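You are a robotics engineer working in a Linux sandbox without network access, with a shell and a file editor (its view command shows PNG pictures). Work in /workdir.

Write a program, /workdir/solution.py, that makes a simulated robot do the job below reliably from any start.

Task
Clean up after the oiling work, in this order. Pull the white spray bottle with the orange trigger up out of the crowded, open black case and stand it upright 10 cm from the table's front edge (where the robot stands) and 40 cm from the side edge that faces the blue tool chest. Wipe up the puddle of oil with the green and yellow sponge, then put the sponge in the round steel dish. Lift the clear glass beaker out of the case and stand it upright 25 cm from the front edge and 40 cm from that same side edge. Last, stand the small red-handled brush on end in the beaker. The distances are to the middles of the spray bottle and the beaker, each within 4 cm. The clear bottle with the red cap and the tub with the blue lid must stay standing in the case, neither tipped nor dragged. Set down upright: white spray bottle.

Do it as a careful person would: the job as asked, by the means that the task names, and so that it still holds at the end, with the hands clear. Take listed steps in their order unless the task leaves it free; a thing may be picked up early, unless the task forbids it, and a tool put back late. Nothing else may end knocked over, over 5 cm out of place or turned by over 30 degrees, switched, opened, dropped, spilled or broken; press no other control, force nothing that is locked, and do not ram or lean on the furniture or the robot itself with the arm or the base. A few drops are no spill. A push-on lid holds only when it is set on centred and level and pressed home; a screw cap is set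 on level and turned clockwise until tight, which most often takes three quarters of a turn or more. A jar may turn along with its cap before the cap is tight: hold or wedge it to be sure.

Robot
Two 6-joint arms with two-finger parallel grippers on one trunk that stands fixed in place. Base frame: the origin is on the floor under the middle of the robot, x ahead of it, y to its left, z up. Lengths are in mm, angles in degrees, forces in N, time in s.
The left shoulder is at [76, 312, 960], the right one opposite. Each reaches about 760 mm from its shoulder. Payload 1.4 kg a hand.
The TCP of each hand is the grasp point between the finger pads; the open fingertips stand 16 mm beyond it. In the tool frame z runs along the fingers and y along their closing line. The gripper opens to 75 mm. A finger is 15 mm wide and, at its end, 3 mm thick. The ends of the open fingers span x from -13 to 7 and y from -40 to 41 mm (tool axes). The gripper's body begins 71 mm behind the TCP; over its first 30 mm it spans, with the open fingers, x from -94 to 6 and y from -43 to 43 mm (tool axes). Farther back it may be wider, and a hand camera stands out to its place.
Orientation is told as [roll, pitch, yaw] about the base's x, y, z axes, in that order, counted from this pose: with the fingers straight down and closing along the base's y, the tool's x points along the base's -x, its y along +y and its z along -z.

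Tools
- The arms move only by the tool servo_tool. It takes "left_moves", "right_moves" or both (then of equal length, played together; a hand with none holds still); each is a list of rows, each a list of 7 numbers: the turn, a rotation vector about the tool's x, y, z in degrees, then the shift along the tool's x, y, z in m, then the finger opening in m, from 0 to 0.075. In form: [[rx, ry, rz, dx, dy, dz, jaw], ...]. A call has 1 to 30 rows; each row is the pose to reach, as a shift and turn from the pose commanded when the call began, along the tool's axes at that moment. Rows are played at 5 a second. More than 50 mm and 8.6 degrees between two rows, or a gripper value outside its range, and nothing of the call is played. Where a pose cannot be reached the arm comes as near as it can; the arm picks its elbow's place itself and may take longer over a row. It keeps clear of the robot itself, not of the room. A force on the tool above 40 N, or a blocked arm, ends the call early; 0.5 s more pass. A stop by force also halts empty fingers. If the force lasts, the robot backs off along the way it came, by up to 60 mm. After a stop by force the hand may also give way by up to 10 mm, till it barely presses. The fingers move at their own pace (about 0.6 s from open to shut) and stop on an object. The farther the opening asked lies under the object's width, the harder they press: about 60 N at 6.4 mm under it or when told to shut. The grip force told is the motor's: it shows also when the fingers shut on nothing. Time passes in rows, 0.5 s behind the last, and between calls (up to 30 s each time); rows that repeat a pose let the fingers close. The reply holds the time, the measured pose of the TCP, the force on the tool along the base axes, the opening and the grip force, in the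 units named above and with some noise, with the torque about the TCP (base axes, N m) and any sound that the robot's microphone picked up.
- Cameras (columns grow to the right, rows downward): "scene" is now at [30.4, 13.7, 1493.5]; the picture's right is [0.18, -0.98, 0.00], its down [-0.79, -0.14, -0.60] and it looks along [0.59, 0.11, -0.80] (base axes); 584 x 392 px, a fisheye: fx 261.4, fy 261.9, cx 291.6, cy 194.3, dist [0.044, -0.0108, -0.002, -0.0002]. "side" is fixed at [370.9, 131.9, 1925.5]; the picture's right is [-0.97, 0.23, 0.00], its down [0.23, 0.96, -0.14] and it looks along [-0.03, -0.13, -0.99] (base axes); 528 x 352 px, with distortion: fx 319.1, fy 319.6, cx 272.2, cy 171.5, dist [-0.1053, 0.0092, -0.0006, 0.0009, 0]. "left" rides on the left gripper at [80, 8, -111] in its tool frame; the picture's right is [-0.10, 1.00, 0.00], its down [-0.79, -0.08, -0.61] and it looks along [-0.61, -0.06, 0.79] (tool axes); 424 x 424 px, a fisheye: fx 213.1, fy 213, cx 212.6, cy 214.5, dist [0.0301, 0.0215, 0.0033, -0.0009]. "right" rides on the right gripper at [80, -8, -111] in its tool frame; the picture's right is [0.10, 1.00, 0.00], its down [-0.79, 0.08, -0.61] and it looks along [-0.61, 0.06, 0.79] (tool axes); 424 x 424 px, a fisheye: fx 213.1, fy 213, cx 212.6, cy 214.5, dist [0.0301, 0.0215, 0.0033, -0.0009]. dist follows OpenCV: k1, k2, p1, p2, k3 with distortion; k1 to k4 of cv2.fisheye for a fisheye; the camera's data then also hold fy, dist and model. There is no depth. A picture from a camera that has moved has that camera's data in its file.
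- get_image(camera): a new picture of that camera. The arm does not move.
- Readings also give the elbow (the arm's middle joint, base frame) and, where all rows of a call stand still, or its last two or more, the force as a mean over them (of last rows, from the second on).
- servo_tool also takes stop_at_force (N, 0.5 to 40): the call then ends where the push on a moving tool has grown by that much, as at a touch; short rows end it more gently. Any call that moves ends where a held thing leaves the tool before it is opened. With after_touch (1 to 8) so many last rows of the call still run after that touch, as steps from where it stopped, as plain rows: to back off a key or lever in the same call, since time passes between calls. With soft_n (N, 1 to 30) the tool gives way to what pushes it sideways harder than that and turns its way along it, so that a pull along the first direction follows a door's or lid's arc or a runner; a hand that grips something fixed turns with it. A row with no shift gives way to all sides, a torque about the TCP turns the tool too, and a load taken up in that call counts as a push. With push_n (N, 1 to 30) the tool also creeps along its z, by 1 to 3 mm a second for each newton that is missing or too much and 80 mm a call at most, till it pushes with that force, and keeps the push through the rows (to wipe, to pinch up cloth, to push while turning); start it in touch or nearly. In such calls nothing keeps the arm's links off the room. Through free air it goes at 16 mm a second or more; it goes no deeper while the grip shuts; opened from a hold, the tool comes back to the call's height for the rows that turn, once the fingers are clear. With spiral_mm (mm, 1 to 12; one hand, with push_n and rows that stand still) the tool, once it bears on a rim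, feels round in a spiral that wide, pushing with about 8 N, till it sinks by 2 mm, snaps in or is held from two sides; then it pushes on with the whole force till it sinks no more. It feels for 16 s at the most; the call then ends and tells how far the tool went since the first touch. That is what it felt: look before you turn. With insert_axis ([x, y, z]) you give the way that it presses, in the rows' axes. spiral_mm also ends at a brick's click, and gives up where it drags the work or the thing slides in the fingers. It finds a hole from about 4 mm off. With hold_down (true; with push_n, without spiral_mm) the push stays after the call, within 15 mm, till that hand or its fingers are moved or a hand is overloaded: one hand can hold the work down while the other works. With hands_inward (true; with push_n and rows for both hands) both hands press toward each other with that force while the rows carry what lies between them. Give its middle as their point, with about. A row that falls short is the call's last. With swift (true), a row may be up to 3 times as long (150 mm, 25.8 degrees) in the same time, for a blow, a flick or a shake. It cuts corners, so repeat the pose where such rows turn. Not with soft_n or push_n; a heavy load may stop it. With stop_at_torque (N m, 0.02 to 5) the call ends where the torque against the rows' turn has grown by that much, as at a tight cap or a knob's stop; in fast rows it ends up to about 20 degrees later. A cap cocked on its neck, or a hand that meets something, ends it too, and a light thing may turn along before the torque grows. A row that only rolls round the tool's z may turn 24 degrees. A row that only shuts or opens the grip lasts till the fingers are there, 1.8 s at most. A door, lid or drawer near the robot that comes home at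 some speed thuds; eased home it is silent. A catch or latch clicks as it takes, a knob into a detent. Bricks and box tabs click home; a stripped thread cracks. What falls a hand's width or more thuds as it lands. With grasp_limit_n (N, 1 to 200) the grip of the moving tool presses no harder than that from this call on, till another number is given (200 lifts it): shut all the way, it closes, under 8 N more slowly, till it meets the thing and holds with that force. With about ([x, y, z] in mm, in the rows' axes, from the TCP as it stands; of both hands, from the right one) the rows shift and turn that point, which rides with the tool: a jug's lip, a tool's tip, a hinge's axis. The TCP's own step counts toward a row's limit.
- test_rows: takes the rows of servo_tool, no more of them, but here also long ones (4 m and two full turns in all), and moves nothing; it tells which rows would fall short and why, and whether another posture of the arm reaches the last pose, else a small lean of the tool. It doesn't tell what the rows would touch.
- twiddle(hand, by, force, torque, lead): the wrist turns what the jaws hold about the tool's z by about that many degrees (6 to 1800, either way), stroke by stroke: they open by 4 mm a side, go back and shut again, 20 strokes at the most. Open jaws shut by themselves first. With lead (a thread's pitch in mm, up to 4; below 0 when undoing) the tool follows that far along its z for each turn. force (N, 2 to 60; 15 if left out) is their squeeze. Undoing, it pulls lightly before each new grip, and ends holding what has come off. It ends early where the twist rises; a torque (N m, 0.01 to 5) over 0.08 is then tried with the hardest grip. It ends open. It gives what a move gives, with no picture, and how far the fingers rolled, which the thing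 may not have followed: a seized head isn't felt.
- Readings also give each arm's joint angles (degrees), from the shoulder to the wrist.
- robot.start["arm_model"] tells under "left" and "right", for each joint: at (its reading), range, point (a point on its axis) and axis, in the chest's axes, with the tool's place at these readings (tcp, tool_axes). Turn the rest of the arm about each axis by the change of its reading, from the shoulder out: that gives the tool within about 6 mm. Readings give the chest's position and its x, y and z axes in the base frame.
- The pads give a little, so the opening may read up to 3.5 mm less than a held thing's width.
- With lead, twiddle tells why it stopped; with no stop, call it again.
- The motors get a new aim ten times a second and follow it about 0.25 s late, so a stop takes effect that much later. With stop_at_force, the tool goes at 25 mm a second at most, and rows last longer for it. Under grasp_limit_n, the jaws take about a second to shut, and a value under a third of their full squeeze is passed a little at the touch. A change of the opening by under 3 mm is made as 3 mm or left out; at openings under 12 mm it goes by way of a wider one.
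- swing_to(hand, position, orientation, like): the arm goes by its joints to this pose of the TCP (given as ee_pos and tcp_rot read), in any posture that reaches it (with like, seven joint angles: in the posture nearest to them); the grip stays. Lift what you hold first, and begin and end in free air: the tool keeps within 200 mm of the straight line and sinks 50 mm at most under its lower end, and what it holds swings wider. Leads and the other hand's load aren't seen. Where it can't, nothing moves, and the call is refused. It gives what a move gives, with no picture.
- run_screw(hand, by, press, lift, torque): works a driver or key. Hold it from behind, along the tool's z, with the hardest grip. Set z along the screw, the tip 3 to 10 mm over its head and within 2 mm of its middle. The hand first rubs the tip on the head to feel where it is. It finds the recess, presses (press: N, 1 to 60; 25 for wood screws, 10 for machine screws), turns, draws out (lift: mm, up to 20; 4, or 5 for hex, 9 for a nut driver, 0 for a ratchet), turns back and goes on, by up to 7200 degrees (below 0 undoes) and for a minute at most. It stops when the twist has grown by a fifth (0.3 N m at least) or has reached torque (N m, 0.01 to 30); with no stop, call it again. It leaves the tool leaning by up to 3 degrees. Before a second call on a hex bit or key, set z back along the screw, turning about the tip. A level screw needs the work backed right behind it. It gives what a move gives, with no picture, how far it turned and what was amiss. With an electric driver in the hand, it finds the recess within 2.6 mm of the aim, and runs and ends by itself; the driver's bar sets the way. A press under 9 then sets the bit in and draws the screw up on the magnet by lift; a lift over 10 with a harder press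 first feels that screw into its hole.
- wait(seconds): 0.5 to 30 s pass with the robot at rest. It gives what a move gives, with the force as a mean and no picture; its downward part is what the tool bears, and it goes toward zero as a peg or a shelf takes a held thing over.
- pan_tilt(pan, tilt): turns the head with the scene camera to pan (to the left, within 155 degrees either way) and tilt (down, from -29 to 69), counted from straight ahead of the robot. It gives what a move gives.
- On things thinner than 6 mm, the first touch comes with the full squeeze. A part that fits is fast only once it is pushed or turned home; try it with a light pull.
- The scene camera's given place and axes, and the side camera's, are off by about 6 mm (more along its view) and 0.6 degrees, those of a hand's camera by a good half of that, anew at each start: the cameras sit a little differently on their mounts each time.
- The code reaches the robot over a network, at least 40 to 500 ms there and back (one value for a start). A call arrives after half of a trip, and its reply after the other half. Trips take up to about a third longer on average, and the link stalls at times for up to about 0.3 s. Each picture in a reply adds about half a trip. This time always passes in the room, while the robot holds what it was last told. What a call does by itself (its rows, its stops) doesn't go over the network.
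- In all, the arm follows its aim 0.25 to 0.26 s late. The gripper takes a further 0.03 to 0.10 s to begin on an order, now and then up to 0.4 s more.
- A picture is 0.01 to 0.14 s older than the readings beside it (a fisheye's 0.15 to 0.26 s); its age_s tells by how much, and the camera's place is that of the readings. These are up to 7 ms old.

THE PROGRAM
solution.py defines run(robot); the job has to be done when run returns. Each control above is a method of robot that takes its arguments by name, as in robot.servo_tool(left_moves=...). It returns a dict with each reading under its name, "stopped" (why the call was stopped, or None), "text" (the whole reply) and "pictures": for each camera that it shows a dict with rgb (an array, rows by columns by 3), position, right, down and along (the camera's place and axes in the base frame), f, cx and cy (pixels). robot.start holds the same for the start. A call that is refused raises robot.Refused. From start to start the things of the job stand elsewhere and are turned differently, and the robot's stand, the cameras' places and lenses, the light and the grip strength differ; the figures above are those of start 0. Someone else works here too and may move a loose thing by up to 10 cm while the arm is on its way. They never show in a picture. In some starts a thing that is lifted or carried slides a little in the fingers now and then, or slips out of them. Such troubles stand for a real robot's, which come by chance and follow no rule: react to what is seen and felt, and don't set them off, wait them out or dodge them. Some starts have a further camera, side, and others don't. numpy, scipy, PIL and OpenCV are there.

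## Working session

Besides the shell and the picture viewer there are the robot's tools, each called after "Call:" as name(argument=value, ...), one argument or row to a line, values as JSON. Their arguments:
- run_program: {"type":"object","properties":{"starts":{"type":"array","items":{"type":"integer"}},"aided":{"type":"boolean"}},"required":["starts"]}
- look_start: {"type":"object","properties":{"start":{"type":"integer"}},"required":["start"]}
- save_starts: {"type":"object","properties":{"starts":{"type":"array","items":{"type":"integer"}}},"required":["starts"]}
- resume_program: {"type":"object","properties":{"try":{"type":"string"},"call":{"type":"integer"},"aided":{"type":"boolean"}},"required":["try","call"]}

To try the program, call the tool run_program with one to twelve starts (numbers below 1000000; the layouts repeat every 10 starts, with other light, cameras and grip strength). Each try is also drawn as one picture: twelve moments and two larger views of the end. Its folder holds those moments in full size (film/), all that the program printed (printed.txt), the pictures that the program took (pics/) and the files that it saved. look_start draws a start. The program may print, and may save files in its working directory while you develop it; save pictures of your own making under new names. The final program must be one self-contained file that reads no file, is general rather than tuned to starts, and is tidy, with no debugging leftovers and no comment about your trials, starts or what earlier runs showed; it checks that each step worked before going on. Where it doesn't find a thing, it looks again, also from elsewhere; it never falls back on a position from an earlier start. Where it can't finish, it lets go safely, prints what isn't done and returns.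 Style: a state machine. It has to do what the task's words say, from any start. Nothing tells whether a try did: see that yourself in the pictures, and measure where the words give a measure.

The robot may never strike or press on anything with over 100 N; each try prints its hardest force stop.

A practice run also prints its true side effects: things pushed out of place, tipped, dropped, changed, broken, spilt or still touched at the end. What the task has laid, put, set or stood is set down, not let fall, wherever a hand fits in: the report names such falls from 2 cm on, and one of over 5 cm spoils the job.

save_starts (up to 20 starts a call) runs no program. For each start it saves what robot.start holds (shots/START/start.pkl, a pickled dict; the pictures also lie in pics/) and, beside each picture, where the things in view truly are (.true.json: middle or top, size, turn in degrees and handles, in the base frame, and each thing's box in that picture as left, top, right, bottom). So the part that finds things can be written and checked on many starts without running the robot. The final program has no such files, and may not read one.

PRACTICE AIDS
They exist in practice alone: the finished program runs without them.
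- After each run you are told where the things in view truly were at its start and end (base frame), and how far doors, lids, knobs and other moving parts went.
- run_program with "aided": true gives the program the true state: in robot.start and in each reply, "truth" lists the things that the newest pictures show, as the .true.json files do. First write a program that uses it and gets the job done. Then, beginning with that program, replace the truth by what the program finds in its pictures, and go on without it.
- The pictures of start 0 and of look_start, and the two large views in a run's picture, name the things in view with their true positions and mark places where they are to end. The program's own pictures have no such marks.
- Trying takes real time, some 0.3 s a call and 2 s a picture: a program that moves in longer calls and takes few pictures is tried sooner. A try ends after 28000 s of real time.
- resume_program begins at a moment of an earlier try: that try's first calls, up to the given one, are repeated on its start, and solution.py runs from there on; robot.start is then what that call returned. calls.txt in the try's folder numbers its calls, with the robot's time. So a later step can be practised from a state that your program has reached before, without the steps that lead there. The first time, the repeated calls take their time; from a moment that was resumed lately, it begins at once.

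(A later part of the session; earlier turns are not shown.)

```bash
cd /workdir; cat src/30_things.py
```

```text
# ------------------------------------------------------------------ things

def patch(xs, ys, zs):
    return grid(*map(np.atleast_1d, (xs, ys, zs))).reshape(-1, 3)


def frame(half_x, half_y, z, corner=8, centre=(0, 0)):
    """Points along the straight parts of a rectangle's outline."""
    xs = np.linspace(corner - half_x, half_x - corner, 7)
    ys = np.linspace(corner - half_y, half_y - corner, 7)
    return np.vstack([patch(xs, [-half_y, half_y], z), patch([-half_x, half_x], ys, z)]) + [*centre, 0]


def flanks(profile, z, margin):
    """Points along both sides of a flat shape that is given as (x, half width)."""
    return np.array([(x, side * (half + margin), z) for x, half in profile for side in (-1, 1)])


@dataclass(frozen=True, eq=False)
class Kind:
    """What a thing looks like and what room it takes, in its own frame on the table.

    solids: upright prisms (x, y, half x, half y, corner radius, bottom, top).
    colours: (layer, points, weight); a negative weight asks for the layer's absence. The first
        point of all is the one by which candidates are sought.
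    rings: (radius, z, weight) of round outlines; faint: the least contrast that counts on them.
    aura: (layer, weight) for a layer that is to be absent just outside its silhouette.
    glass: whether it is clear, and known by the gleam of its walls.
    period: the turn after which it looks the same, 0 if it is round.
    enough: the likeness from which on it counts as seen.
    """
    name: str
    solids: tuple
    colours: tuple = ()
    rings: tuple = ()
    faint: float = 0.04
    aura: tuple = ()
    glass: bool = False
    period: float = 0.0
    enough: float = 0.7

    def _outlines(self, margin=0):
        """For each solid, points round it at each of several heights."""
        for x, y, half_x, half_y, radius, bottom, top in self.solids:
            ring = circle(radius + margin, 0, 12)
            ring += np.sign(ring.round(3)) * [half_x - radius, half_y - radius, 0] + [x, y, 0]
            yield ring + np.linspace(bottom, top, 2 + (top - bottom) // 45)[:, None, None] * UP

    @cached_property
    def slabs(self):
        return [np.vstack(pair) for rings in self._outlines() for pair in zip(rings, rings[1:])]

    @cached_property
    def hull(self):
        return np.vstack([np.vstack(rings) for rings in self._outlines()])

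    @cached_property
    def surroundings(self):
        points = np.vstack([np.vstack(rings) for rings in self._outlines(7)])
        return points[self.distance(points) > 5]

    def distance(self, points):
        """How far points in its frame lie outside it."""
        distances = []
        for x, y, half_x, half_y, radius, bottom, top in self.solids:
            beside = abs(points[..., :2] - [x, y]) - [half_x - radius, half_y - radius]
            beside = norm(np.maximum(beside, 0)) + np.minimum(beside.max(-1), 0) - radius
            above = np.maximum(points[..., 2] - top, bottom - points[..., 2])
            distances.append(np.hypot(np.maximum(beside, 0), np.maximum(above, 0))
                             + np.minimum(np.maximum(beside, above), 0))
        return np.min(distances, 0)


HANDLE_PROFILE = ((-74, 9), (-64, 12), (-52, 11), (-38, 9), (-24, 8), (-10, 11), (0, 16), (8, 18))
BRISTLE_PROFILE = ((46, 20), (56, 20), (66, 20), (76, 20))

SPRAY = Kind(
    "spray bottle", period=360, enough=0.7, aura=("white", 6),
    solids=((0, 0, 42, 26, 22, 0, 105), (0, 0, 30, 20, 18, 105, 150), (9, 0, 49, 12, 4, 150, 225)),
    colours=(("white", patch([8, -22, -7, 23, 40], [0, -10, 10], 223), 3),
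             ("white", patch([-30, -10, 15, 42], [-11, 11], 204), 2),
             ("white", patch(-36, [-9, 0, 9], [190, 205]), 1),
             ("orange", patch([50, 56], [-6, 0, 6], 222), 2),
             ("pale", np.vstack([circle(1, 0, 10) * [38, 22, 0] + [0, 0, z] for z in (25, 85)]), 1.5),
             ("pale", circle(14, 172, 8), 1)))
SPONGE = Kind(
    "sponge", period=180, solids=((0, 0, 48, 33, 8, 0, 32),),
    colours=(("green", patch([0, -25, 25], [0, -15, 15], 31), 1),
             ("green", frame(45, 29.5, 31), 2), ("green", frame(51, 35.5, 31), -2)))
BRUSH = Kind(
    "brush", period=360, enough=0.66, solids=((-41, 0, 41, 12, 8, 0, 13), (41, 0, 42, 20, 3, 0, 13)),
    colours=(("red", patch([-35, -78, -60, -20, -5, 9], 0, 10), 2),
             ("red", flanks(HANDLE_PROFILE, 8, -3), 2), ("red", flanks(HANDLE_PROFILE, 8, 4), -1.5),
             ("red", np.vstack([patch(17, [-10, 0, 10], 11), patch(-87, [-3, 3], 7)]), -1),
             ("dark", np.vstack([flanks(BRISTLE_PROFILE, 9, -3), patch([46, 79], [-8, 8], 9)]), 2),
             ("dark", np.vstack([flanks(BRISTLE_PROFILE, 6, 6), patch(89, [-8, 8], 6)]), -1)))
DISH = Kind(
    "dish", enough=0.58, solids=((0, 0, 75, 75, 75, 0, 42),), rings=((74, 42, 3), (62, 14, 2.5)),
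    colours=(("steel", circle(30, 42, 12), 1.5), ("steel", circle(68, 42), 1),
             ("wood", circle(68, 42), -1), ("steel", circle(81, 42), -2)))
BEAKER = Kind(
    "beaker", enough=0.39, glass=True, faint=0.012, solids=((0, 0, 36, 36, 36, 0, 95),),
    rings=((34.5, 94, 3.5), (32, 3, 3)))
UPRIGHT_BRUSH = Kind("brush on end", solids=((0, 0, 30, 30, 30, 0, 172),))
BOTTLE = Kind(
    "clear bottle", enough=0.75, solids=((0, 0, 39, 39, 39, 0, 190), (0, 0, 22, 22, 22, 190, 247)),
    colours=(("red", circle(5, 246, 3), 1), ("red", np.vstack([circle(15, 245), circle(15, 227)]), 2),
             ("red", circle(34, 237), -1)))
TUB = Kind(
    "tub", solids=((0, 0, 43, 43, 43, 0, 50),),
    colours=(("blue", circle(15, 49, 5), 1), ("blue", circle(39, 49), 2), ("blue", circle(50, 49), -1)))
CASE = Kind(
    "case", period=360, enough=0.7,
    solids=((0, 0, 92, 142, 28, 0, 28), (135, 0, 45, 142, 10, 0, 40), (225, 0, 47, 142, 28, 0, 52)),
    colours=(("dark", patch([200, 130, 250], [0, -100, 100], 40), 1),
             ("dark", np.vstack([frame(84, 135, 26, 30), frame(82, 135, 40, 30, (183, 0))]), 2),
             ("dark", np.vstack([patch(np.linspace(-60, 240, 9), [-150, 150], 28),
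                                 patch([-112, 282], np.linspace(-100, 100, 6), 36)]), -2)))


@dataclass(frozen=True, eq=False)
class Thing:
    kind: Kind
    pose: np.ndarray
    score: float = 1.0

    @property
    def place(self):
        return position(self.pose)[:2]

    def agrees(self, other):
        change = difference(self.pose, other.pose)
        return norm(change[3:5]) < 14 and (not self.kind.period or abs(change[2]) < 12)

    def distance(self, points):
        return self.kind.distance((points - position(self.pose)) @ self.pose[:3, :3])


def colour_cue(view, layer, points, wanted=True):
    """How far each point shows a layer, or its absence, and how far it is in sight."""
    pixels, unscreened = view.sees(points)
    seen, visible = (sample(image, pixels) * unscreened for image in (view.layers[layer], view.open))
    return seen if wanted else visible - seen, visible


def edge_cue(view, points, tangents, faint):
    """How clearly an edge runs through each point along its tangent, and how far it is in sight."""
    pixels, unscreened = view.sees(points)
    along = view.project(points + tangents) - pixels
    u, v = np.moveaxis(along / (norm(along)[..., None] + 1e-9), -1, 0)
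    uu, uv, vv = np.moveaxis(sample(view.edges, pixels), -1, 0)
    across = np.sqrt(np.maximum(uu * v * v - 2 * uv * u * v + vv * u * u, 0))
    lengthwise = np.sqrt(np.maximum(uu * u * u + 2 * uv * u * v + vv * v * v, 0))
    strength = np.maximum(across - lengthwise, 0)
    visible = sample(view.open, pixels) * unscreened
    return strength / (strength + faint + lengthwise) * visible, visible


def wall_points(view, poses, radius, top):
    """Points on both flanks of upright cylinders, as a view has them."""
    sight = (position(poses) - position(view.pose)) * [1, 1, 0]
    sine = np.minimum(radius / norm(sight), 1)[:, None]
    sight /= norm(sight)[:, None]
    beside = np.cross(UP, sight) * np.sqrt(1 - sine ** 2)
    feet = position(poses)[:, None] + radius * np.stack([beside - sight * sine, -beside - sight * sine], 1)
    return (feet[:, :, None] + np.linspace(10, top - 8, 8)[:, None] * UP).reshape(len(poses), -1, 3)


def aura_cue(kind, view, poses, layer):
    """How far a layer is absent at those points round a thing whose sight lines pass it by."""
    points = kind.surroundings
    rays = points - transform(invert(poses), position(view.pose)[None])
    lines = points[:, None] + rays[:, :, None] / norm(rays)[..., None, None] \
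        * np.arange(-200, 120, 25)[:, None]
    beside = kind.distance(lines).min(-1) > 5
    share = beside / np.maximum(beside.mean(-1, keepdims=True), 0.05)
    seen, visible = colour_cue(view, layer, transform(poses, points), wanted=False)
    return seen * share, visible * share


def likeness(kind, view, poses, thorough=True):
    """How well a view fits a thing of this kind at each of the poses, from 0 to 1."""
    cues = [(abs(weight), *colour_cue(view, layer, transform(poses, points), weight > 0))
            for layer, points, weight in kind.colours]
    for radius, z, weight in kind.rings:
        ring = circle(radius, z, 32)
        cues.append((weight, *edge_cue(view, transform(poses, ring), np.cross(UP, ring) / radius,
                                       kind.faint)))
    if kind.glass:
        radius, top, _ = kind.rings[0]
        cues.append((2, *edge_cue(view, wall_points(view, poses, radius - 1, top), UP, kind.faint)))
        cues.append((2, *colour_cue(view, "gleam", wall_points(view, poses, radius - 2, top))))
    if kind.aura and thorough:
        cues.append((kind.aura[1], *aura_cue(kind, view, poses, kind.aura[0])))
    unknown = 0.72 * kind.enough
    return np.average([seen.mean(-1) + unknown * (1 - visible.mean(-1)) for _, seen, visible in cues],
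                      0, [weight for weight, *_ in cues])


def climb(rate, state, moves):
    """The best state near a first one, by ever finer moves, and its rating."""
    for step in (3, 3, 3, 1.5, 1.5, 0.7, 0.7, 0.35):
        ratings = rate(state + step * moves)
        state = state + step * moves[ratings.argmax()]
    return state, ratings.max()


def locate(kind, views, places, floor=0.0):
    """The thing of this kind that fits the views best at one of the places, however poorly."""
    def rate(states, thorough=True):
        poses = raised(on_table(*states.T), floor)
        return np.mean([likeness(kind, view, poses, thorough) for view in views], 0)

    if kind.colours and not kind.rings:
        layer, points, _ = kind.colours[0]
        spots = at_height(places, TABLE_Z + floor + points[0, 2])
        hints = np.max([view.at(view.layers[layer], spots) for view in views], 0)
        places = places[np.argsort(-hints)[:max(40, (hints > 0.5).sum())]]
        places = places[::max(1, len(places) * int(max(1, kind.period / 10)) // 30000)]
    yaws = np.arange(0, kind.period or 1, 10)
    states = np.hstack([np.repeat(places, len(yaws), 0), np.tile(yaws, len(places))[:, None]])
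    if kind.period:
        states[:, :2] -= transform(turn(states[:, 2:] * UP), points[:1])[:, 0, :2]
    scores = np.concatenate([rate(part, False) for part in np.array_split(states, 1 + len(states) // 4000)])
    states = states[np.argsort(-scores)[:400]]
    scores = rate(states)
    moves = grid([0, -1, 1], [0, -1, 1], [0, -1, 1] if kind.period else [0]).reshape(-1, 3)
    found = []
    for _ in range(3):
        first = states[scores.argmax()]
        scores[(norm(states[:, :2] - first[:2]) < 15) & (abs(wrap(states[:, 2] - first[2])) < 30)] = -1
        state, score = climb(rate, first, moves)
        found.append(Thing(kind, raised(on_table(*state), floor), score))
    return max(found, key=lambda thing: thing.score)
```

```bash
cd /workdir; cat src/40_arm.py src/50_plan.py
```

```text
# ------------------------------------------------------------------ arms

OPEN = 75.0


def skew(vector):
    return np.swapaxes(np.cross(vector[..., None, :], np.eye(3)), -1, -2)


def finger_points(jaw):
    """Points on the outline of both fingers, in tool axes."""
    points = []
    for z, back, thickness in ((16, -7, 3), (8, -14, 4), (0, -21, 6), (-16, -36, 11),
                               (-33, -52, 18), (-50, -76, 30), (-62, -100, 37)):
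        for x in np.linspace(back, 6, 2 + (6 - back) // 22):
            points += [(x, side * (jaw / 2 + depth), z) for side in (-1, 1) for depth in (0, thickness)]
    return np.array(points, float)


# The rest of the hand as balls (x, y, z, radius) in tool axes: body, motor, camera and its stalk.
HAND_BALLS = np.array(
    [(x, y, -75, 13) for x in (-88, -60, -33, -6) for y in (-33, 0, 33)]
    + [(-44, 0, -112, 32), (-44, 0, -150, 36), (85, 0, -116, 24), (25, 0, -118, 12), (52, 0, -118, 12)],
    float)
PALM = patch([-100, -45, 6], [-50, -25, 0, 25, 50], [-62, -110])


@dataclass(frozen=True, eq=False)
class Load:
    """A thing in a hand; grip is the tool's pose in the thing's frame."""
    kind: Kind
    grip: np.ndarray

    @property
    def points(self):
        return transform(invert(self.grip), self.kind.hull)


class Chain:
    """The kinematics of one arm, for many postures at a time."""

    def __init__(self, model, chest):
        moving = [index for index, (low, high) in enumerate(model["range"]) if high > low]
        self.moving = moving
        self.rest = np.array(model["at"], float)[moving]
        self.low, self.high = np.array(model["range"], float)[moving].T
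        self.points = transform(chest, np.array(model["point"], float)[moving])
        axes = np.array(model["axis"], float)[moving] @ chest[:3, :3].T
        self.axes = axes / norm(axes)[:, None]
        self.tool = chest @ shift(model["tcp"]) @ turn(rotation_vector(np.array(model["tool_axes"]).T))
        # Below this the elbow is so straight that the hand can no longer be steered well.
        self.low[2] = 20.0

    def forward(self, joints):
        """The tool's pose, and a point and the axis of each joint."""
        angles = np.radians(joints - self.rest)[..., None, None]
        cross = skew(self.axes)
        links = shift(np.zeros(joints.shape + (3,)))
        links[..., :3, :3] += np.sin(angles) * cross + (1 - np.cos(angles)) * cross @ cross
        links[..., :3, 3] = self.points - (links[..., :3, :3] @ self.points[..., None])[..., 0]
        for index in range(1, 6):
            links[..., index, :, :] = links[..., index - 1, :, :] @ links[..., index, :, :]
        points = (links[..., :3, :3] @ self.points[..., None])[..., 0] + position(links)
        return links[..., 5, :, :] @ self.tool, points, (links[..., :3, :3] @ self.axes[..., None])[..., 0]

    def jacobian(self, joints):
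        """The tool's pose, and how a degree at each joint nudges it."""
        pose, points, axes = self.forward(joints)
        swing = np.radians(np.cross(axes, position(pose)[..., None, :] - points))
        return pose, np.swapaxes(np.concatenate([axes, swing], -1), -1, -2)

    def azimuth(self, place):
        """The direction in which a place lies from the shoulder."""
        offset = place[..., :2] - self.points[0, :2]
        return np.degrees(np.arctan2(offset[..., 1], offset[..., 0]))

    def posture(self, azimuth, *others):
        """Joint angles with the arm pointing in a direction."""
        first = np.asarray(azimuth, float) * np.sign(self.axes[0, 2])
        return np.stack(np.broadcast_arrays(first, *others), -1).astype(float)

    def inverse(self, poses, joints=None):
        """Joint angles for poses, and their least distance from a limit (below 0: out of reach)."""
        if joints is None:
            joints = self.posture(self.azimuth(position(poses @ shift(-44, 0, -166))), 25, 90, 40, 90, 0)
        weights = np.array([3.0, 3.0, 3.0, 1.0, 1.0, 1.0])
        for _ in range(25):
            pose, jacobian = self.jacobian(joints)
            miss = difference(poses, pose) * weights
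            if norm(miss).max() < 0.2:
                break
            jacobian = jacobian * weights[:, None]
            square = np.swapaxes(jacobian, -1, -2) @ jacobian + 0.03 * np.eye(6)
            step = np.linalg.solve(square, np.swapaxes(jacobian, -1, -2) @ miss[..., None])[..., 0]
            step *= 25 / np.maximum(abs(step).max(-1, keepdims=True), 25)
            joints = np.clip(joints + step, self.low, self.high)
        return joints, np.where(norm(miss) < 1.0, self.margin(joints), -norm(miss))

    def margin(self, joints):
        return np.minimum(joints - self.low, self.high - joints).min(-1)

    def balls(self, joints):
        """Wrist, forearm and upper arm as balls (x, y, z, radius)."""
        points = self.forward(joints)[1]
        shoulder, elbow, wrist, swivel = (points[..., index, :] for index in range(1, 5))
        centres = [swivel, (swivel + wrist) / 2, (shoulder + elbow) / 2]
        centres += [elbow + part * (wrist - elbow) for part in np.linspace(0, 1, 6)]
        return at_height(np.stack(centres, -2), 45)


class Calibration:
    """A Kalman filter for how the hand and its camera truly lie against the readings.

    Its state holds an offset for each joint, a nudge of the whole arm and one of the camera.
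    """

    PIVOT = np.array([450.0, 0.0, TABLE_Z])

    def __init__(self, chain):
        self.chain = chain
        self.state = np.zeros(18)
        self.spread = np.diag(np.array([1, 1, 1, 3, 3, 3] + [0.7] * 3 + [12] * 3
                                       + [0.3] * 3 + [2.5] * 3) ** 2)
        self.fixes = 0

    def _hand_effect(self, joints):
        pose, jacobian = self.chain.jacobian(joints)
        whole = np.tile(np.eye(6), pose.shape[:-2] + (1, 1))
        whole[..., 3:, :3] = -np.radians(skew(position(pose) - self.PIVOT))
        return np.concatenate([jacobian, whole], -1)

    def error(self, joints):
        """The nudge from the tool's reading to its true pose."""
        return self._hand_effect(joints) @ self.state[:12]

    def mount(self, state=None):
        """The camera's displacement, in tool axes."""
        return nudged(np.eye(4), (self.state if state is None else state)[12:])

    def _update(self, effect, surprise, noise):
        gain = self.spread @ effect.T @ np.linalg.inv(effect @ self.spread @ effect.T + noise)
        self.state = self.state + gain @ surprise
        self.spread = self.spread - gain @ effect @ self.spread

    def learn_pose(self, joints, expected, seen, uncertainty):
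        """Take in that the camera, expected at one pose, was found at another."""
        self.spread[:6, :6] += np.diag([0.06, 0.06, 0.06, 0.15, 0.15, 0.15]) ** 2
        tool = self.chain.forward(joints)[0]
        to_camera = np.eye(6)
        to_camera[3:, :3] = -np.radians(skew(position(expected) - position(tool)))
        effect = to_camera @ np.hstack([self._hand_effect(joints), np.kron(np.eye(2), tool[:3, :3])])
        noise = 4 * uncertainty + np.diag([0.15] * 3 + [0.7] * 3) ** 2
        self._update(effect, difference(seen, expected), noise)
        self.fixes += 1

    def learn_mount(self, view, camera, jaw):
        """Take in where the fingertips show; camera is its nominal pose in tool axes."""
        for side in (-1, 1):
            tip = np.array([6, side * (jaw / 2 + 1.5), 16])
            expected = view.project(tip, self.mount() @ camera)
            seen = view.fingertip(expected)
            if seen is None:
                continue
            effect = np.stack([view.project(tip, self.mount(self.state + unit) @ camera) - expected
                               for unit in np.eye(18)], 1)
            noise = 1.5 ** 2 * np.eye(2)
            surprise = seen - expected
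            if surprise @ np.linalg.solve(effect @ self.spread @ effect.T + noise, surprise) < 11:
                self._update(effect, surprise, noise)


class Link:
    """The robot together with its newest readings."""

    def __init__(self, robot):
        self.robot = robot
        self.readings = robot.start

    def call(self, control, **arguments):
        try:
            reply = getattr(self.robot, control)(**arguments)
        except self.robot.Refused as refusal:
            raise Trouble(f"{control} was refused: {refusal}") from refusal
        if "left_ee_pos" in reply:
            self.readings = reply
        return reply

    def picture(self, camera):
        return View(self.call("get_image", camera=camera)["pictures"][camera])


class Arm:
    """One arm, moved by true poses."""

    def __init__(self, link, name):
        self.link, self.name = link, name
        start = link.readings
        chest = shift(start["chest position"]) @ turn(rotation_vector(np.array(start["chest axes"]).T))
        self.chain = Chain(start["arm_model"][name], chest)
        self.calibration = Calibration(self.chain)
        self.jaw = OPEN
        self.load = None
        outwards = 1 if name == "left" else -1
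        self.parked = self.chain.posture(65 * outwards, -10, 90, 70, 90, 0)

    def read(self, what):
        return np.array(self.link.readings[f"{self.name}_{what}"], float)

    @property
    def joints(self):
        return self.read("joint angles")[self.chain.moving]

    @property
    def reading(self):
        angles = Rotation.from_euler("xyz", self.read("tcp_rot"), degrees=True)
        return shift(self.read("ee_pos")) @ turn(angles.as_rotvec(degrees=True)) @ FINGERS_DOWN

    @property
    def pose(self):
        return nudged(self.reading, self.calibration.error(self.joints))

    def pose_at(self, joints):
        return nudged(self.chain.forward(joints)[0], self.calibration.error(joints))

    def as_read(self, poses, joints):
        return nudged(poses, -self.calibration.error(joints))

    def solve(self, poses):
        """Joint angles for true poses, and their margins."""
        joints = self.chain.inverse(poses)[0]
        return self.chain.inverse(self.as_read(poses, joints), joints)

    def eased(self, pose, height):
        """A pose, leaned outwards about a point this far below it until the wrist can take it."""
        pivot = position(pose) - height * UP
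        axis = transform(turn(self.chain.azimuth(pivot) * UP), [[0, -1, 0]])[0]
        poses = shift(pivot) @ turn(np.arange(0, 16, 1.5)[:, None] * axis) @ shift(-pivot) @ pose
        return poses[np.minimum(self.solve(poses)[1], 4).argmax()]

    def play(self, readings, hold=1, **options):
        """Play poses, given as they are to read, one a row."""
        for first in range(0, len(readings), 24):
            steps = invert(self.reading) @ readings[first:first + 24]
            rows = [[*rotation_vector(step), *position(step) / 1000, self.jaw / 1000] for step in steps]
            rows = np.array(rows + rows[-1:] * hold).round(5).tolist()
            stopped = self.link.call("servo_tool", **{f"{self.name}_moves": rows}, **options)["stopped"]
            if stopped:
                raise Trouble(f"a move of the {self.name} arm was stopped: {stopped}")

    def follow(self, target, step=30.0):
        """Go straight to a true pose."""
        poses = line(self.pose, target, step)
        joints, margins = self.solve(poses)
        if margins.min() < -12:
            raise Trouble(f"the {self.name} arm cannot reach along its way")
        self.play(self.as_read(poses, joints))

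    def sweep(self, postures, step=36.0):
        """Go through a close series of postures."""
        poses = self.chain.forward(postures)[0]
        changes = difference(poses[1:], poses[:-1])
        rows = np.maximum(norm(changes[:, 3:]), 5.5 * norm(changes[:, :3])) / step + 1e-6
        rows = np.concatenate([[0], rows.cumsum()])
        marks = np.linspace(0, rows[-1], int(rows[-1]) + 2)
        marks = np.sort(np.concatenate([marks[1:], (marks[[0, -2]] + marks[[1, -1]]) / 2]))
        joints = np.stack([np.interp(marks, rows, angles) for angles in postures.T], 1)
        self.play(self.chain.forward(joints)[0])

    def settle(self, target, tolerance=1.5):
        """Correct what sag and friction have left of the way to a pose."""
        for _ in range(3):
            miss = difference(target, self.pose)
            if norm(miss[3:]) < tolerance and norm(miss[:3]) < 1.0:
                break
            self.follow(target, step=10)

    def creep(self, target, step=14.0, tolerance=1.5):
        """Go straight to a pose in short calls, each making up for what the last one missed."""
        for pose in line(self.pose, target, step):
            self.follow(pose, step=8)
        self.settle(target, tolerance)

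    def set_jaw(self, jaw, **options):
        self.jaw = jaw
        self.play(self.reading[None], hold=4, **options)

    def look(self, table):
        """A picture from the hand, posed by the wood grain or else by the calibration."""
        view = self.link.picture(self.name)
        calibration = self.calibration
        _before = self.pose #DEV
        camera = invert(self.reading) @ view.pose
        view.pose = self.pose @ calibration.mount() @ camera
        gap = float(self.read("finger_gap"))
        if gap > self.jaw - 2 and self.jaw > 30:
            calibration.learn_mount(view, camera, gap)
        view.pose = self.pose @ calibration.mount() @ camera
        fingers = finger_points(gap)
        for part in (fingers[fingers[:, 1] < 0], fingers[fingers[:, 1] > 0], PALM):
            view.hide(transform(self.pose, part))
        if self.load and not self.load.kind.glass:
            view.hide(transform(self.pose, self.load.points))
        found = table.register(view, search=False) if calibration.fixes else None
        found = found or table.register(view, search=True)
        if found:
            calibration.learn_pose(self.joints, view.pose, *found)
        view.pose = self.pose @ calibration.mount() @ camera
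        view.registered = found is not None
        keep('view', pose=view.pose, open=view.open > 0, tool=self.pose, load=self.load and self.load.kind.name) #DEV
        note(self.name, 'look', view.registered, np.array(getattr(view, 'match', [0, 0, 0])) * [100, 10, .001], 'jump', difference(self.pose, _before)) #DEV
        return view


# ------------------------------------------------------------------ planning

SHOULDERS = np.array([[60.0, 300.0, 940.0], [60.0, -300.0, 940.0]])
CLUTTER = 22.0


def shortfall(value, wanted):
    """0 from the wanted value on, growing to 1 at zero."""
    return np.maximum(1 - value / wanted, 0) ** 2


class Planner:
    """Rates poses of one arm and finds its ways between the things and the other arm."""

    def __init__(self, arm, other, things, jaw=None, load=None):
        self.arm, self.things, self.load = arm, things, load
        self.other = np.vstack([other.chain.balls(other.joints), self._hand(other.pose, other.jaw)])
        self.jaw = arm.jaw if jaw is None else jaw

    @staticmethod
    def _hand(poses, jaw):
        balls = np.vstack([at_height(finger_points(jaw), 0), HAND_BALLS])
        centres = transform(poses, balls[:, :3])
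        return np.concatenate([centres, np.broadcast_to(balls[:, 3:], centres[..., :1].shape)], -1)

    def clearance(self, joints, working=False):
        """The room round the arm; working fingers and their load may come down to the table."""
        poses = self.arm.pose_at(joints)
        hand = self._hand(poses, self.jaw)
        if self.load:
            hand = np.concatenate([hand, at_height(transform(poses, self.load.points), 0)], -2)
        balls = np.concatenate([hand, self.arm.chain.balls(joints)], -2)
        centres, radii = balls[..., :3], balls[..., 3]
        height = centres[..., 2] - radii - TABLE_Z
        gaps = [np.where(radii > 0, height - 10, np.inf) if working else height - CLUTTER]
        gaps += [thing.distance(centres) - radii for thing in self.things]
        gaps += [norm(centres - ball[:3]) - ball[3] - radii - 20 for ball in self.other[::4]]
        gaps.append(norm(centres[..., :2]) - radii - 150)
        gaps = [np.min(gaps, (0, -1))]
        gaps += [(norm(hand[..., :3] - shoulder) - hand[..., 3] - 105).min(-1) for shoulder in SHOULDERS]
        return np.min(gaps, 0)

    def rate(self, poses, room=30.0, working=True, near=None):
        """How awkward each pose is; infinite where it is out of reach or touches something.

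        With near, a posture, it also counts how far the joints have to turn from there.
        """
        joints, margins = self.arm.solve(poses)
        costs = np.full(margins.shape, np.inf)
        reached = margins > 2.5
        gaps = self.clearance(joints[reached], working)
        costs[reached] = np.where(gaps > room / 7, 2 * shortfall(gaps, room)
                                  + shortfall(margins[reached], 18), np.inf)
        return costs if near is None else costs + (norm(joints - near) / 150) ** 2

    def _bent_way(self, postures_of, spread, length):
        """The postures of the direct way, bent by a few sine waves until it is clear."""
        parts = np.linspace(0, 1, int(np.clip(length / 18, 6, 40)))[:, None]
        waves = np.sin(np.pi * parts * [1, 2, 3]) / [1, 2, 3]
        random = np.random.default_rng(0)
        bends = np.zeros((1, 3, len(spread)))
        for attempt in range(9):
            joints, margins = postures_of(parts, waves @ bends)
            gaps = self.clearance(joints)
            wanted = np.minimum(30, np.minimum(gaps[0, 0] + length * parts / 3,
                                               gaps[0, -1] + length * (1 - parts) / 3))[:, 0]
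            lack = np.maximum(wanted - gaps, 0) + 3 * np.maximum(np.minimum(margins[0, 0], 2) - margins, 0)
            costs = (lack ** 2).mean(1) + 2 * ((bends / spread) ** 2).sum((1, 2))
            best = costs.argmin()
            if lack[best].max() < 4 + attempt:
                break
            bends = bends[best] + spread * 0.8 ** attempt * random.normal(size=(40, 3, len(spread))) \
                * np.linspace(0, 1, 40)[:, None, None]
        note('way', attempt, 'len', round(length), 'lack', lack[best].max().round(1), 'gap', gaps[best].min().round(1), 'margin', margins[best].min().round(1)) #DEV
        if (gaps[best] < np.minimum(wanted - 5, 8)).any() or margins[best].min() < min(margins[0, 0], 0) - 1:
            raise Trouble(f"the {self.arm.name} arm has no clear way")
        return joints[best]

    def way_to_posture(self, goal):
        """A way by the joints."""
        start, chain = self.arm.joints, self.arm.chain

        def postures_of(parts, bends):
            joints = start + parts * (goal - start) + bends
            return joints, chain.margin(joints)

        poses = chain.forward(np.linspace(start, goal, 8))[0]
        length = norm(np.diff(transform(poses, HAND_BALLS[:, :3]), axis=0)).sum(0).max()
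        return self._bent_way(postures_of, np.array([14.0, 14, 14, 14, 10, 14]), length)

    def level_way(self, goal):
        """A way on which the load stays upright and low."""
        start = self.arm.pose
        change = difference(goal, start)

        def postures_of(parts, bends):
            return self.arm.solve(nudged(start, parts * change + bends))

        length = norm(change[3:]) + 2 * norm(change[:3])
        return self._bent_way(postures_of, np.array([2.0, 2, 12, 40, 40, 8]), length)
```

```bash
cd /workdir; cat src/55_bench.py src/70_machine.py
```

```text
# ------------------------------------------------------------------ the bench

SPOTS = {SPRAY: (100, 400), BEAKER: (250, 400)}
CONTAINERS = {SPONGE: DISH, BRUSH: BEAKER}
FLOORS = {CASE: 3.0, DISH: 14.0}
OPAQUE = (SPRAY, BOTTLE, TUB, SPONGE)
SHARING = ({SPONGE, DISH}, {BRUSH, BEAKER}, {UPRIGHT_BRUSH, BEAKER})


class Bench:
    """What is known of the table: the things on it, the puddle and the bare wood."""

    def __init__(self, views):
        self.table = Table(views)
        keep('table', corner=self.table.corner) #DEV
        self.things = {}
        for kind in (CASE, BOTTLE, SPRAY, TUB, SPONGE, BRUSH, DISH):
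            self.sight(kind, views)
        if CASE not in self.things:
            raise Trouble("the case is not in sight")
        oil = cv2.morphologyEx(self.oil_in(views), cv2.MORPH_OPEN, disc(3))
        count, labels, stats, _ = cv2.connectedComponentsWithStats(oil)
        if count < 2:
            raise Trouble("the puddle is not in sight")
        self.puddle = cv2.dilate((labels == 1 + stats[1:, 4].argmax()).astype(np.uint8), disc(2))
        bare = self.table.wood | (cv2.dilate(self.puddle, disc(4)) > 0)
        for kind in {SPONGE, BRUSH} & set(self.things):
            bare |= self.things[kind].distance(self.table.CELLS + 5 * UP) < 22
        bare &= self.table.inside > 0
        self.room = cv2.distanceTransform(bare.astype(np.uint8), cv2.DIST_L2, 5) * self.table.STEP

    def floor(self, kind, place):
        """How far over the table a thing stands at a place."""
        for holder, height in FLOORS.items():
            if holder is not kind and holder in self.things:
                if self.things[holder].distance(at_height(place, TABLE_Z + 26)) < -1:
                    return height
        return 0.0

    def _screen(self, views, kind=None):
        bodies = [transform(thing.pose, slab) for thing in self.things.values()
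                  if thing.kind in OPAQUE and thing.kind is not kind for slab in thing.kind.slabs]
        for view in views:
            view.screen(bodies)

    def sight(self, kind, views, around=None, within=130.0):
        """Locate a thing, anywhere or around a place; tells whether it was found."""
        known, places = self.things.get(kind), self.table.places
        if around is not None:
            places = places[norm(places - around) < within]
        for other in self.things.values():
            if CASE not in (kind, other.kind) and other is not known and {kind, other.kind} not in SHARING:
                places = places[other.distance(at_height(places, TABLE_Z + 8)) > 12]
        if not len(places):
            return False
        self._screen(views, kind)
        floor = 0.0 if around is None else self.floor(kind, around)
        thing = locate(kind, views, places, floor)
        if self.floor(kind, thing.place) != floor:
            nearest = places[np.argsort(norm(places - thing.place))[:180]]
            thing = locate(kind, views, nearest, self.floor(kind, thing.place))
        note('sight', kind.name, round(thing.score, 2), thing.place, yaw_of(thing.pose).round(), 'err', _error(self, thing)) #DEV
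        if known and kind.period == 180 and abs(wrap(yaw_of(thing.pose) - yaw_of(known.pose))) > 90:
            thing = replace(thing, pose=thing.pose @ turn(0, 0, 180))
        if thing.score < kind.enough * (0.8 if known and thing.agrees(known) else 1.0):
            return False
        self.things[kind] = thing
        return True

    def refresh(self, kind, views):
        """Locate a thing near where it was; tells whether it was found."""
        return kind in self.things and self.sight(kind, views, self.things[kind].place)

    def oil_in(self, views):
        """The cells of the table that show oil."""
        cells = self.table.CELLS
        self._screen(views)
        oil = np.mean([colour_cue(view, "yellow", cells)[0] for view in views], 0) > 0.2
        oil &= (self.table.inside > 5) & (cells[..., 0] < 750)
        for thing in self.things.values():
            oil &= thing.distance(cells + 5 * UP) > 12
        return oil.astype(np.uint8)

    def oil_left(self, view):
        """The places in and round the puddle that still show oil; None if it is partly hidden."""
        cells = self.table.CELLS
        left = cells[(self.oil_in([view]) & cv2.dilate(self.puddle, disc(6))) > 0]
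        note('oil', len(left), colour_cue(view, "yellow", cells[self.puddle > 0])[1].mean()) #DEV
        if len(left) >= 5:
            return left
        return left[:0] if colour_cue(view, "yellow", cells[self.puddle > 0])[1].mean() > 0.9 else None

    def target(self, kind):
        """The place where a thing belongs."""
        return self.table.spot(*SPOTS[kind]) if kind in SPOTS else self.things[CONTAINERS[kind]].place

    def in_place(self, kind):
        """Whether the spray bottle, the beaker or the sponge was last seen where it belongs."""
        return kind in self.things and norm(self.things[kind].place - self.target(kind)) < 26

    def brush_stands(self, views):
        """Whether all views show the red handle at the same places in the beaker's mouth."""
        points = patch(np.arange(-32, 33, 4), np.arange(-32, 33, 4), np.arange(98, 130, 4))
        points = transform(self.things[BEAKER].pose, points[norm(points[:, :2]) < 33])
        red = np.min([view.at(view.layers["red"], points) for view in views], 0) > 0.4
        note('brush stands', red.sum()) #DEV
        return red.sum() >= 8

    def goals(self, kind):
        """The poses in which a thing may be set down where it belongs, with a cost for each."""
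        if kind is BRUSH:
            tilts, height = (-12, 0, 12), 4
            stance = turn(0, 90, 0) @ shift(-83, 0, -6)
        elif kind is SPONGE:
            tilts, height, stance = (-16, -8, 0, 8, 16), 12, np.eye(4)
        else:
            tilts, height, stance = (0,), 0, np.eye(4)
        yaws, tilts = grid(np.arange(0, 360, 15), tilts).reshape(-1, 2).T
        feet = raised(on_table(*self.target(kind), yaws), height)
        return feet @ turn(tilts[:, None] * [0, 1, 0]) @ stance, abs(tilts) / 24

    def free_poses(self, kind, around):
        """Poses near a place in which a thing would rest on bare wood, with a cost for each."""
        offsets = np.arange(-180, 181, 30)
        x, y, yaws = grid(offsets, offsets, np.arange(0, 360, 20)).reshape(-1, 3).T
        poses = on_table(around[0] + x, around[1] + y, yaws)
        points = transform(poses, kind.hull)
        room = [sample(self.room, self.table.cell(points))]
        room += [thing.distance(points) - 10 for thing in self.things.values()]
        room = np.min(room, (0, -1))
        costs = 2 * shortfall(room, 35) + (np.hypot(x, y) / 250) ** 2
        best = np.argsort(np.where(room > 8, costs, np.inf))[:min(300, (room > 8).sum())]
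        return poses[best], costs[best]


# ------------------------------------------------------------------ the state machine

class State(enum.Enum):
    SURVEY = "find the table and the things on it"
    SCAN_CASE = "find the things in the case"
    SPRAY = "stand the spray bottle at its place"
    WIPE = "wipe up the oil"
    SPONGE = "put the sponge in the dish"
    BEAKER = "stand the beaker at its place"
    BRUSH = "stand the brush in the beaker"
    INSPECT = "check that all of it still holds"
    RECOVER = "get clear after a trouble"
    GIVE_UP = "let go safely"
    END = "end"


STEPS = list(State)[:list(State).index(State.RECOVER)]
ATTEMPTS = 6


class Machine:
    """Works through the steps in their order; a step counts as done once it is seen to be."""

    def __init__(self, robot):
        self.job = Job(robot)
        self.due = set(STEPS)
        self.failures = Counter()
        self.wiped = False
        self.inspected = False

    def run(self):
        state = State.SURVEY
        while state is not State.END:
            self.job.variety = 0.3 * self.failures[state]
            note('STATE', state.name, round(self.job.link.readings['t'])) #DEV
            self.due.discard(state)
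            try:
                getattr(self, state.name.lower())()
                state = State.END if state is State.GIVE_UP else self.next_step()
            except Trouble as trouble:
                print(f"Trying to {state.value}: {trouble}.")
                note('TROUBLE', trouble) #DEV
                state = self.after_trouble(state)
        for step in sorted(self.due, key=STEPS.index):
            print(f"Not done: {step.value}.")

    def next_step(self):
        return next((step for step in STEPS if step in self.due), State.END)

    def after_trouble(self, state):
        self.failures[state] += 1
        if state in STEPS:
            self.due.add(state)
        if state is State.GIVE_UP:
            return State.END if self.failures[state] >= 2 else State.GIVE_UP
        return State.RECOVER if self.failures[state] < ATTEMPTS else State.GIVE_UP

    def survey(self):
        self.job.survey(pan=(0, -10, 10)[self.failures[State.SURVEY] % 3])

    def scan_case(self):
        self.job.look_into_case()

    def _stand(self, kind):
        job, arm = self.job, self.job.left
        job.park(job.right)
        if not arm.load:
            job.find(arm, kind)
        if not job.bench.in_place(kind):
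            job.bring(arm, kind)
            self._confirm(arm, kind)

    def _confirm(self, arm, kind):
        job = self.job
        if not job.bench.refresh(kind, [arm.look(job.bench.table)]):
            job.find(arm, kind)
        if not job.bench.in_place(kind):
            raise Trouble(f"the {kind.name} is not where it belongs")

    def spray(self):
        self._stand(SPRAY)

    def wipe(self):
        job, arm = self.job, self.job.right
        job.park(job.left)
        if DISH not in job.bench.things:
            job.find(arm, DISH)
        oil = job.look_for_oil(arm) if self.wiped else job.bench.table.CELLS[job.bench.puddle > 0]
        for _ in range(4):
            if not len(oil):
                return
            if not arm.load:
                self.due.add(State.SPONGE)
                job.find(arm, SPONGE)
                job.take(arm, SPONGE)
            job.wipe(arm, oil)
            self.wiped = True
            oil = job.look_for_oil(arm)
        if len(oil):
            raise Trouble("oil is left on the table")

    def sponge(self):
        job, arm = self.job, self.job.right
        job.park(job.left)
        if self.failures[State.SPONGE] or not arm.load:
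            job.find(arm, DISH)
        if not arm.load:
            job.find(arm, SPONGE)
        if not job.bench.in_place(SPONGE):
            job.bring(arm, SPONGE)
            self._confirm(arm, SPONGE)

    def beaker(self):
        self._stand(BEAKER)

    def brush(self):
        job, arm, bench = self.job, self.job.right, self.job.bench
        job.park(job.left)
        if UPRIGHT_BRUSH not in bench.things:
            if not bench.in_place(BEAKER):
                if arm.load:
                    job.set_aside(arm)
                self.due |= {State.BEAKER, State.BRUSH}
                return
            if not arm.load:
                job.find(arm, BRUSH)
            job.bring(arm, BRUSH)
        views = [job.overview()]
        views.append(job.view_from_hand(job.left, position(bench.things[BEAKER].pose) + 90 * UP))
        if not bench.refresh(BEAKER, views[1:]):
            job.find(job.left, BEAKER)
        if not bench.brush_stands(views):
            bench.things.pop(UPRIGHT_BRUSH, None)
            raise Trouble("the brush does not stand in the beaker")

    def inspect(self):
        job, bench = self.job, self.job.bench
        views = [job.overview()]
        if self.inspected:
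            return
        self.inspected = True
        bench.refresh(DISH, views)
        for kind, step in ((SPRAY, State.SPRAY), (SPONGE, State.SPONGE)):
            if not (bench.refresh(kind, views) and bench.in_place(kind)):
                self.due.add(step)
        oil = bench.oil_left(views[0])
        if oil is None or len(oil):
            self.due.add(State.WIPE)
        if self.due:
            self.due.add(State.INSPECT)

    def recover(self):
        job = self.job
        if job.bench is None:
            return
        for arm in job.arms:
            if arm.load and not job.holds(arm):
                job.let_go(arm)
            elif job.planner(arm).clearance(arm.joints) < 10:
                job.rise(arm, 30 if arm.load else 60)
            if not arm.load:
                arm.jaw = OPEN

    def give_up(self):
        job = self.job
        if job.bench is None:
            return
        self.recover()
        for arm in job.arms:
            if arm.load:
                job.set_aside(arm)
            job.park(arm)


def run(robot):
    Machine(robot).run()
```

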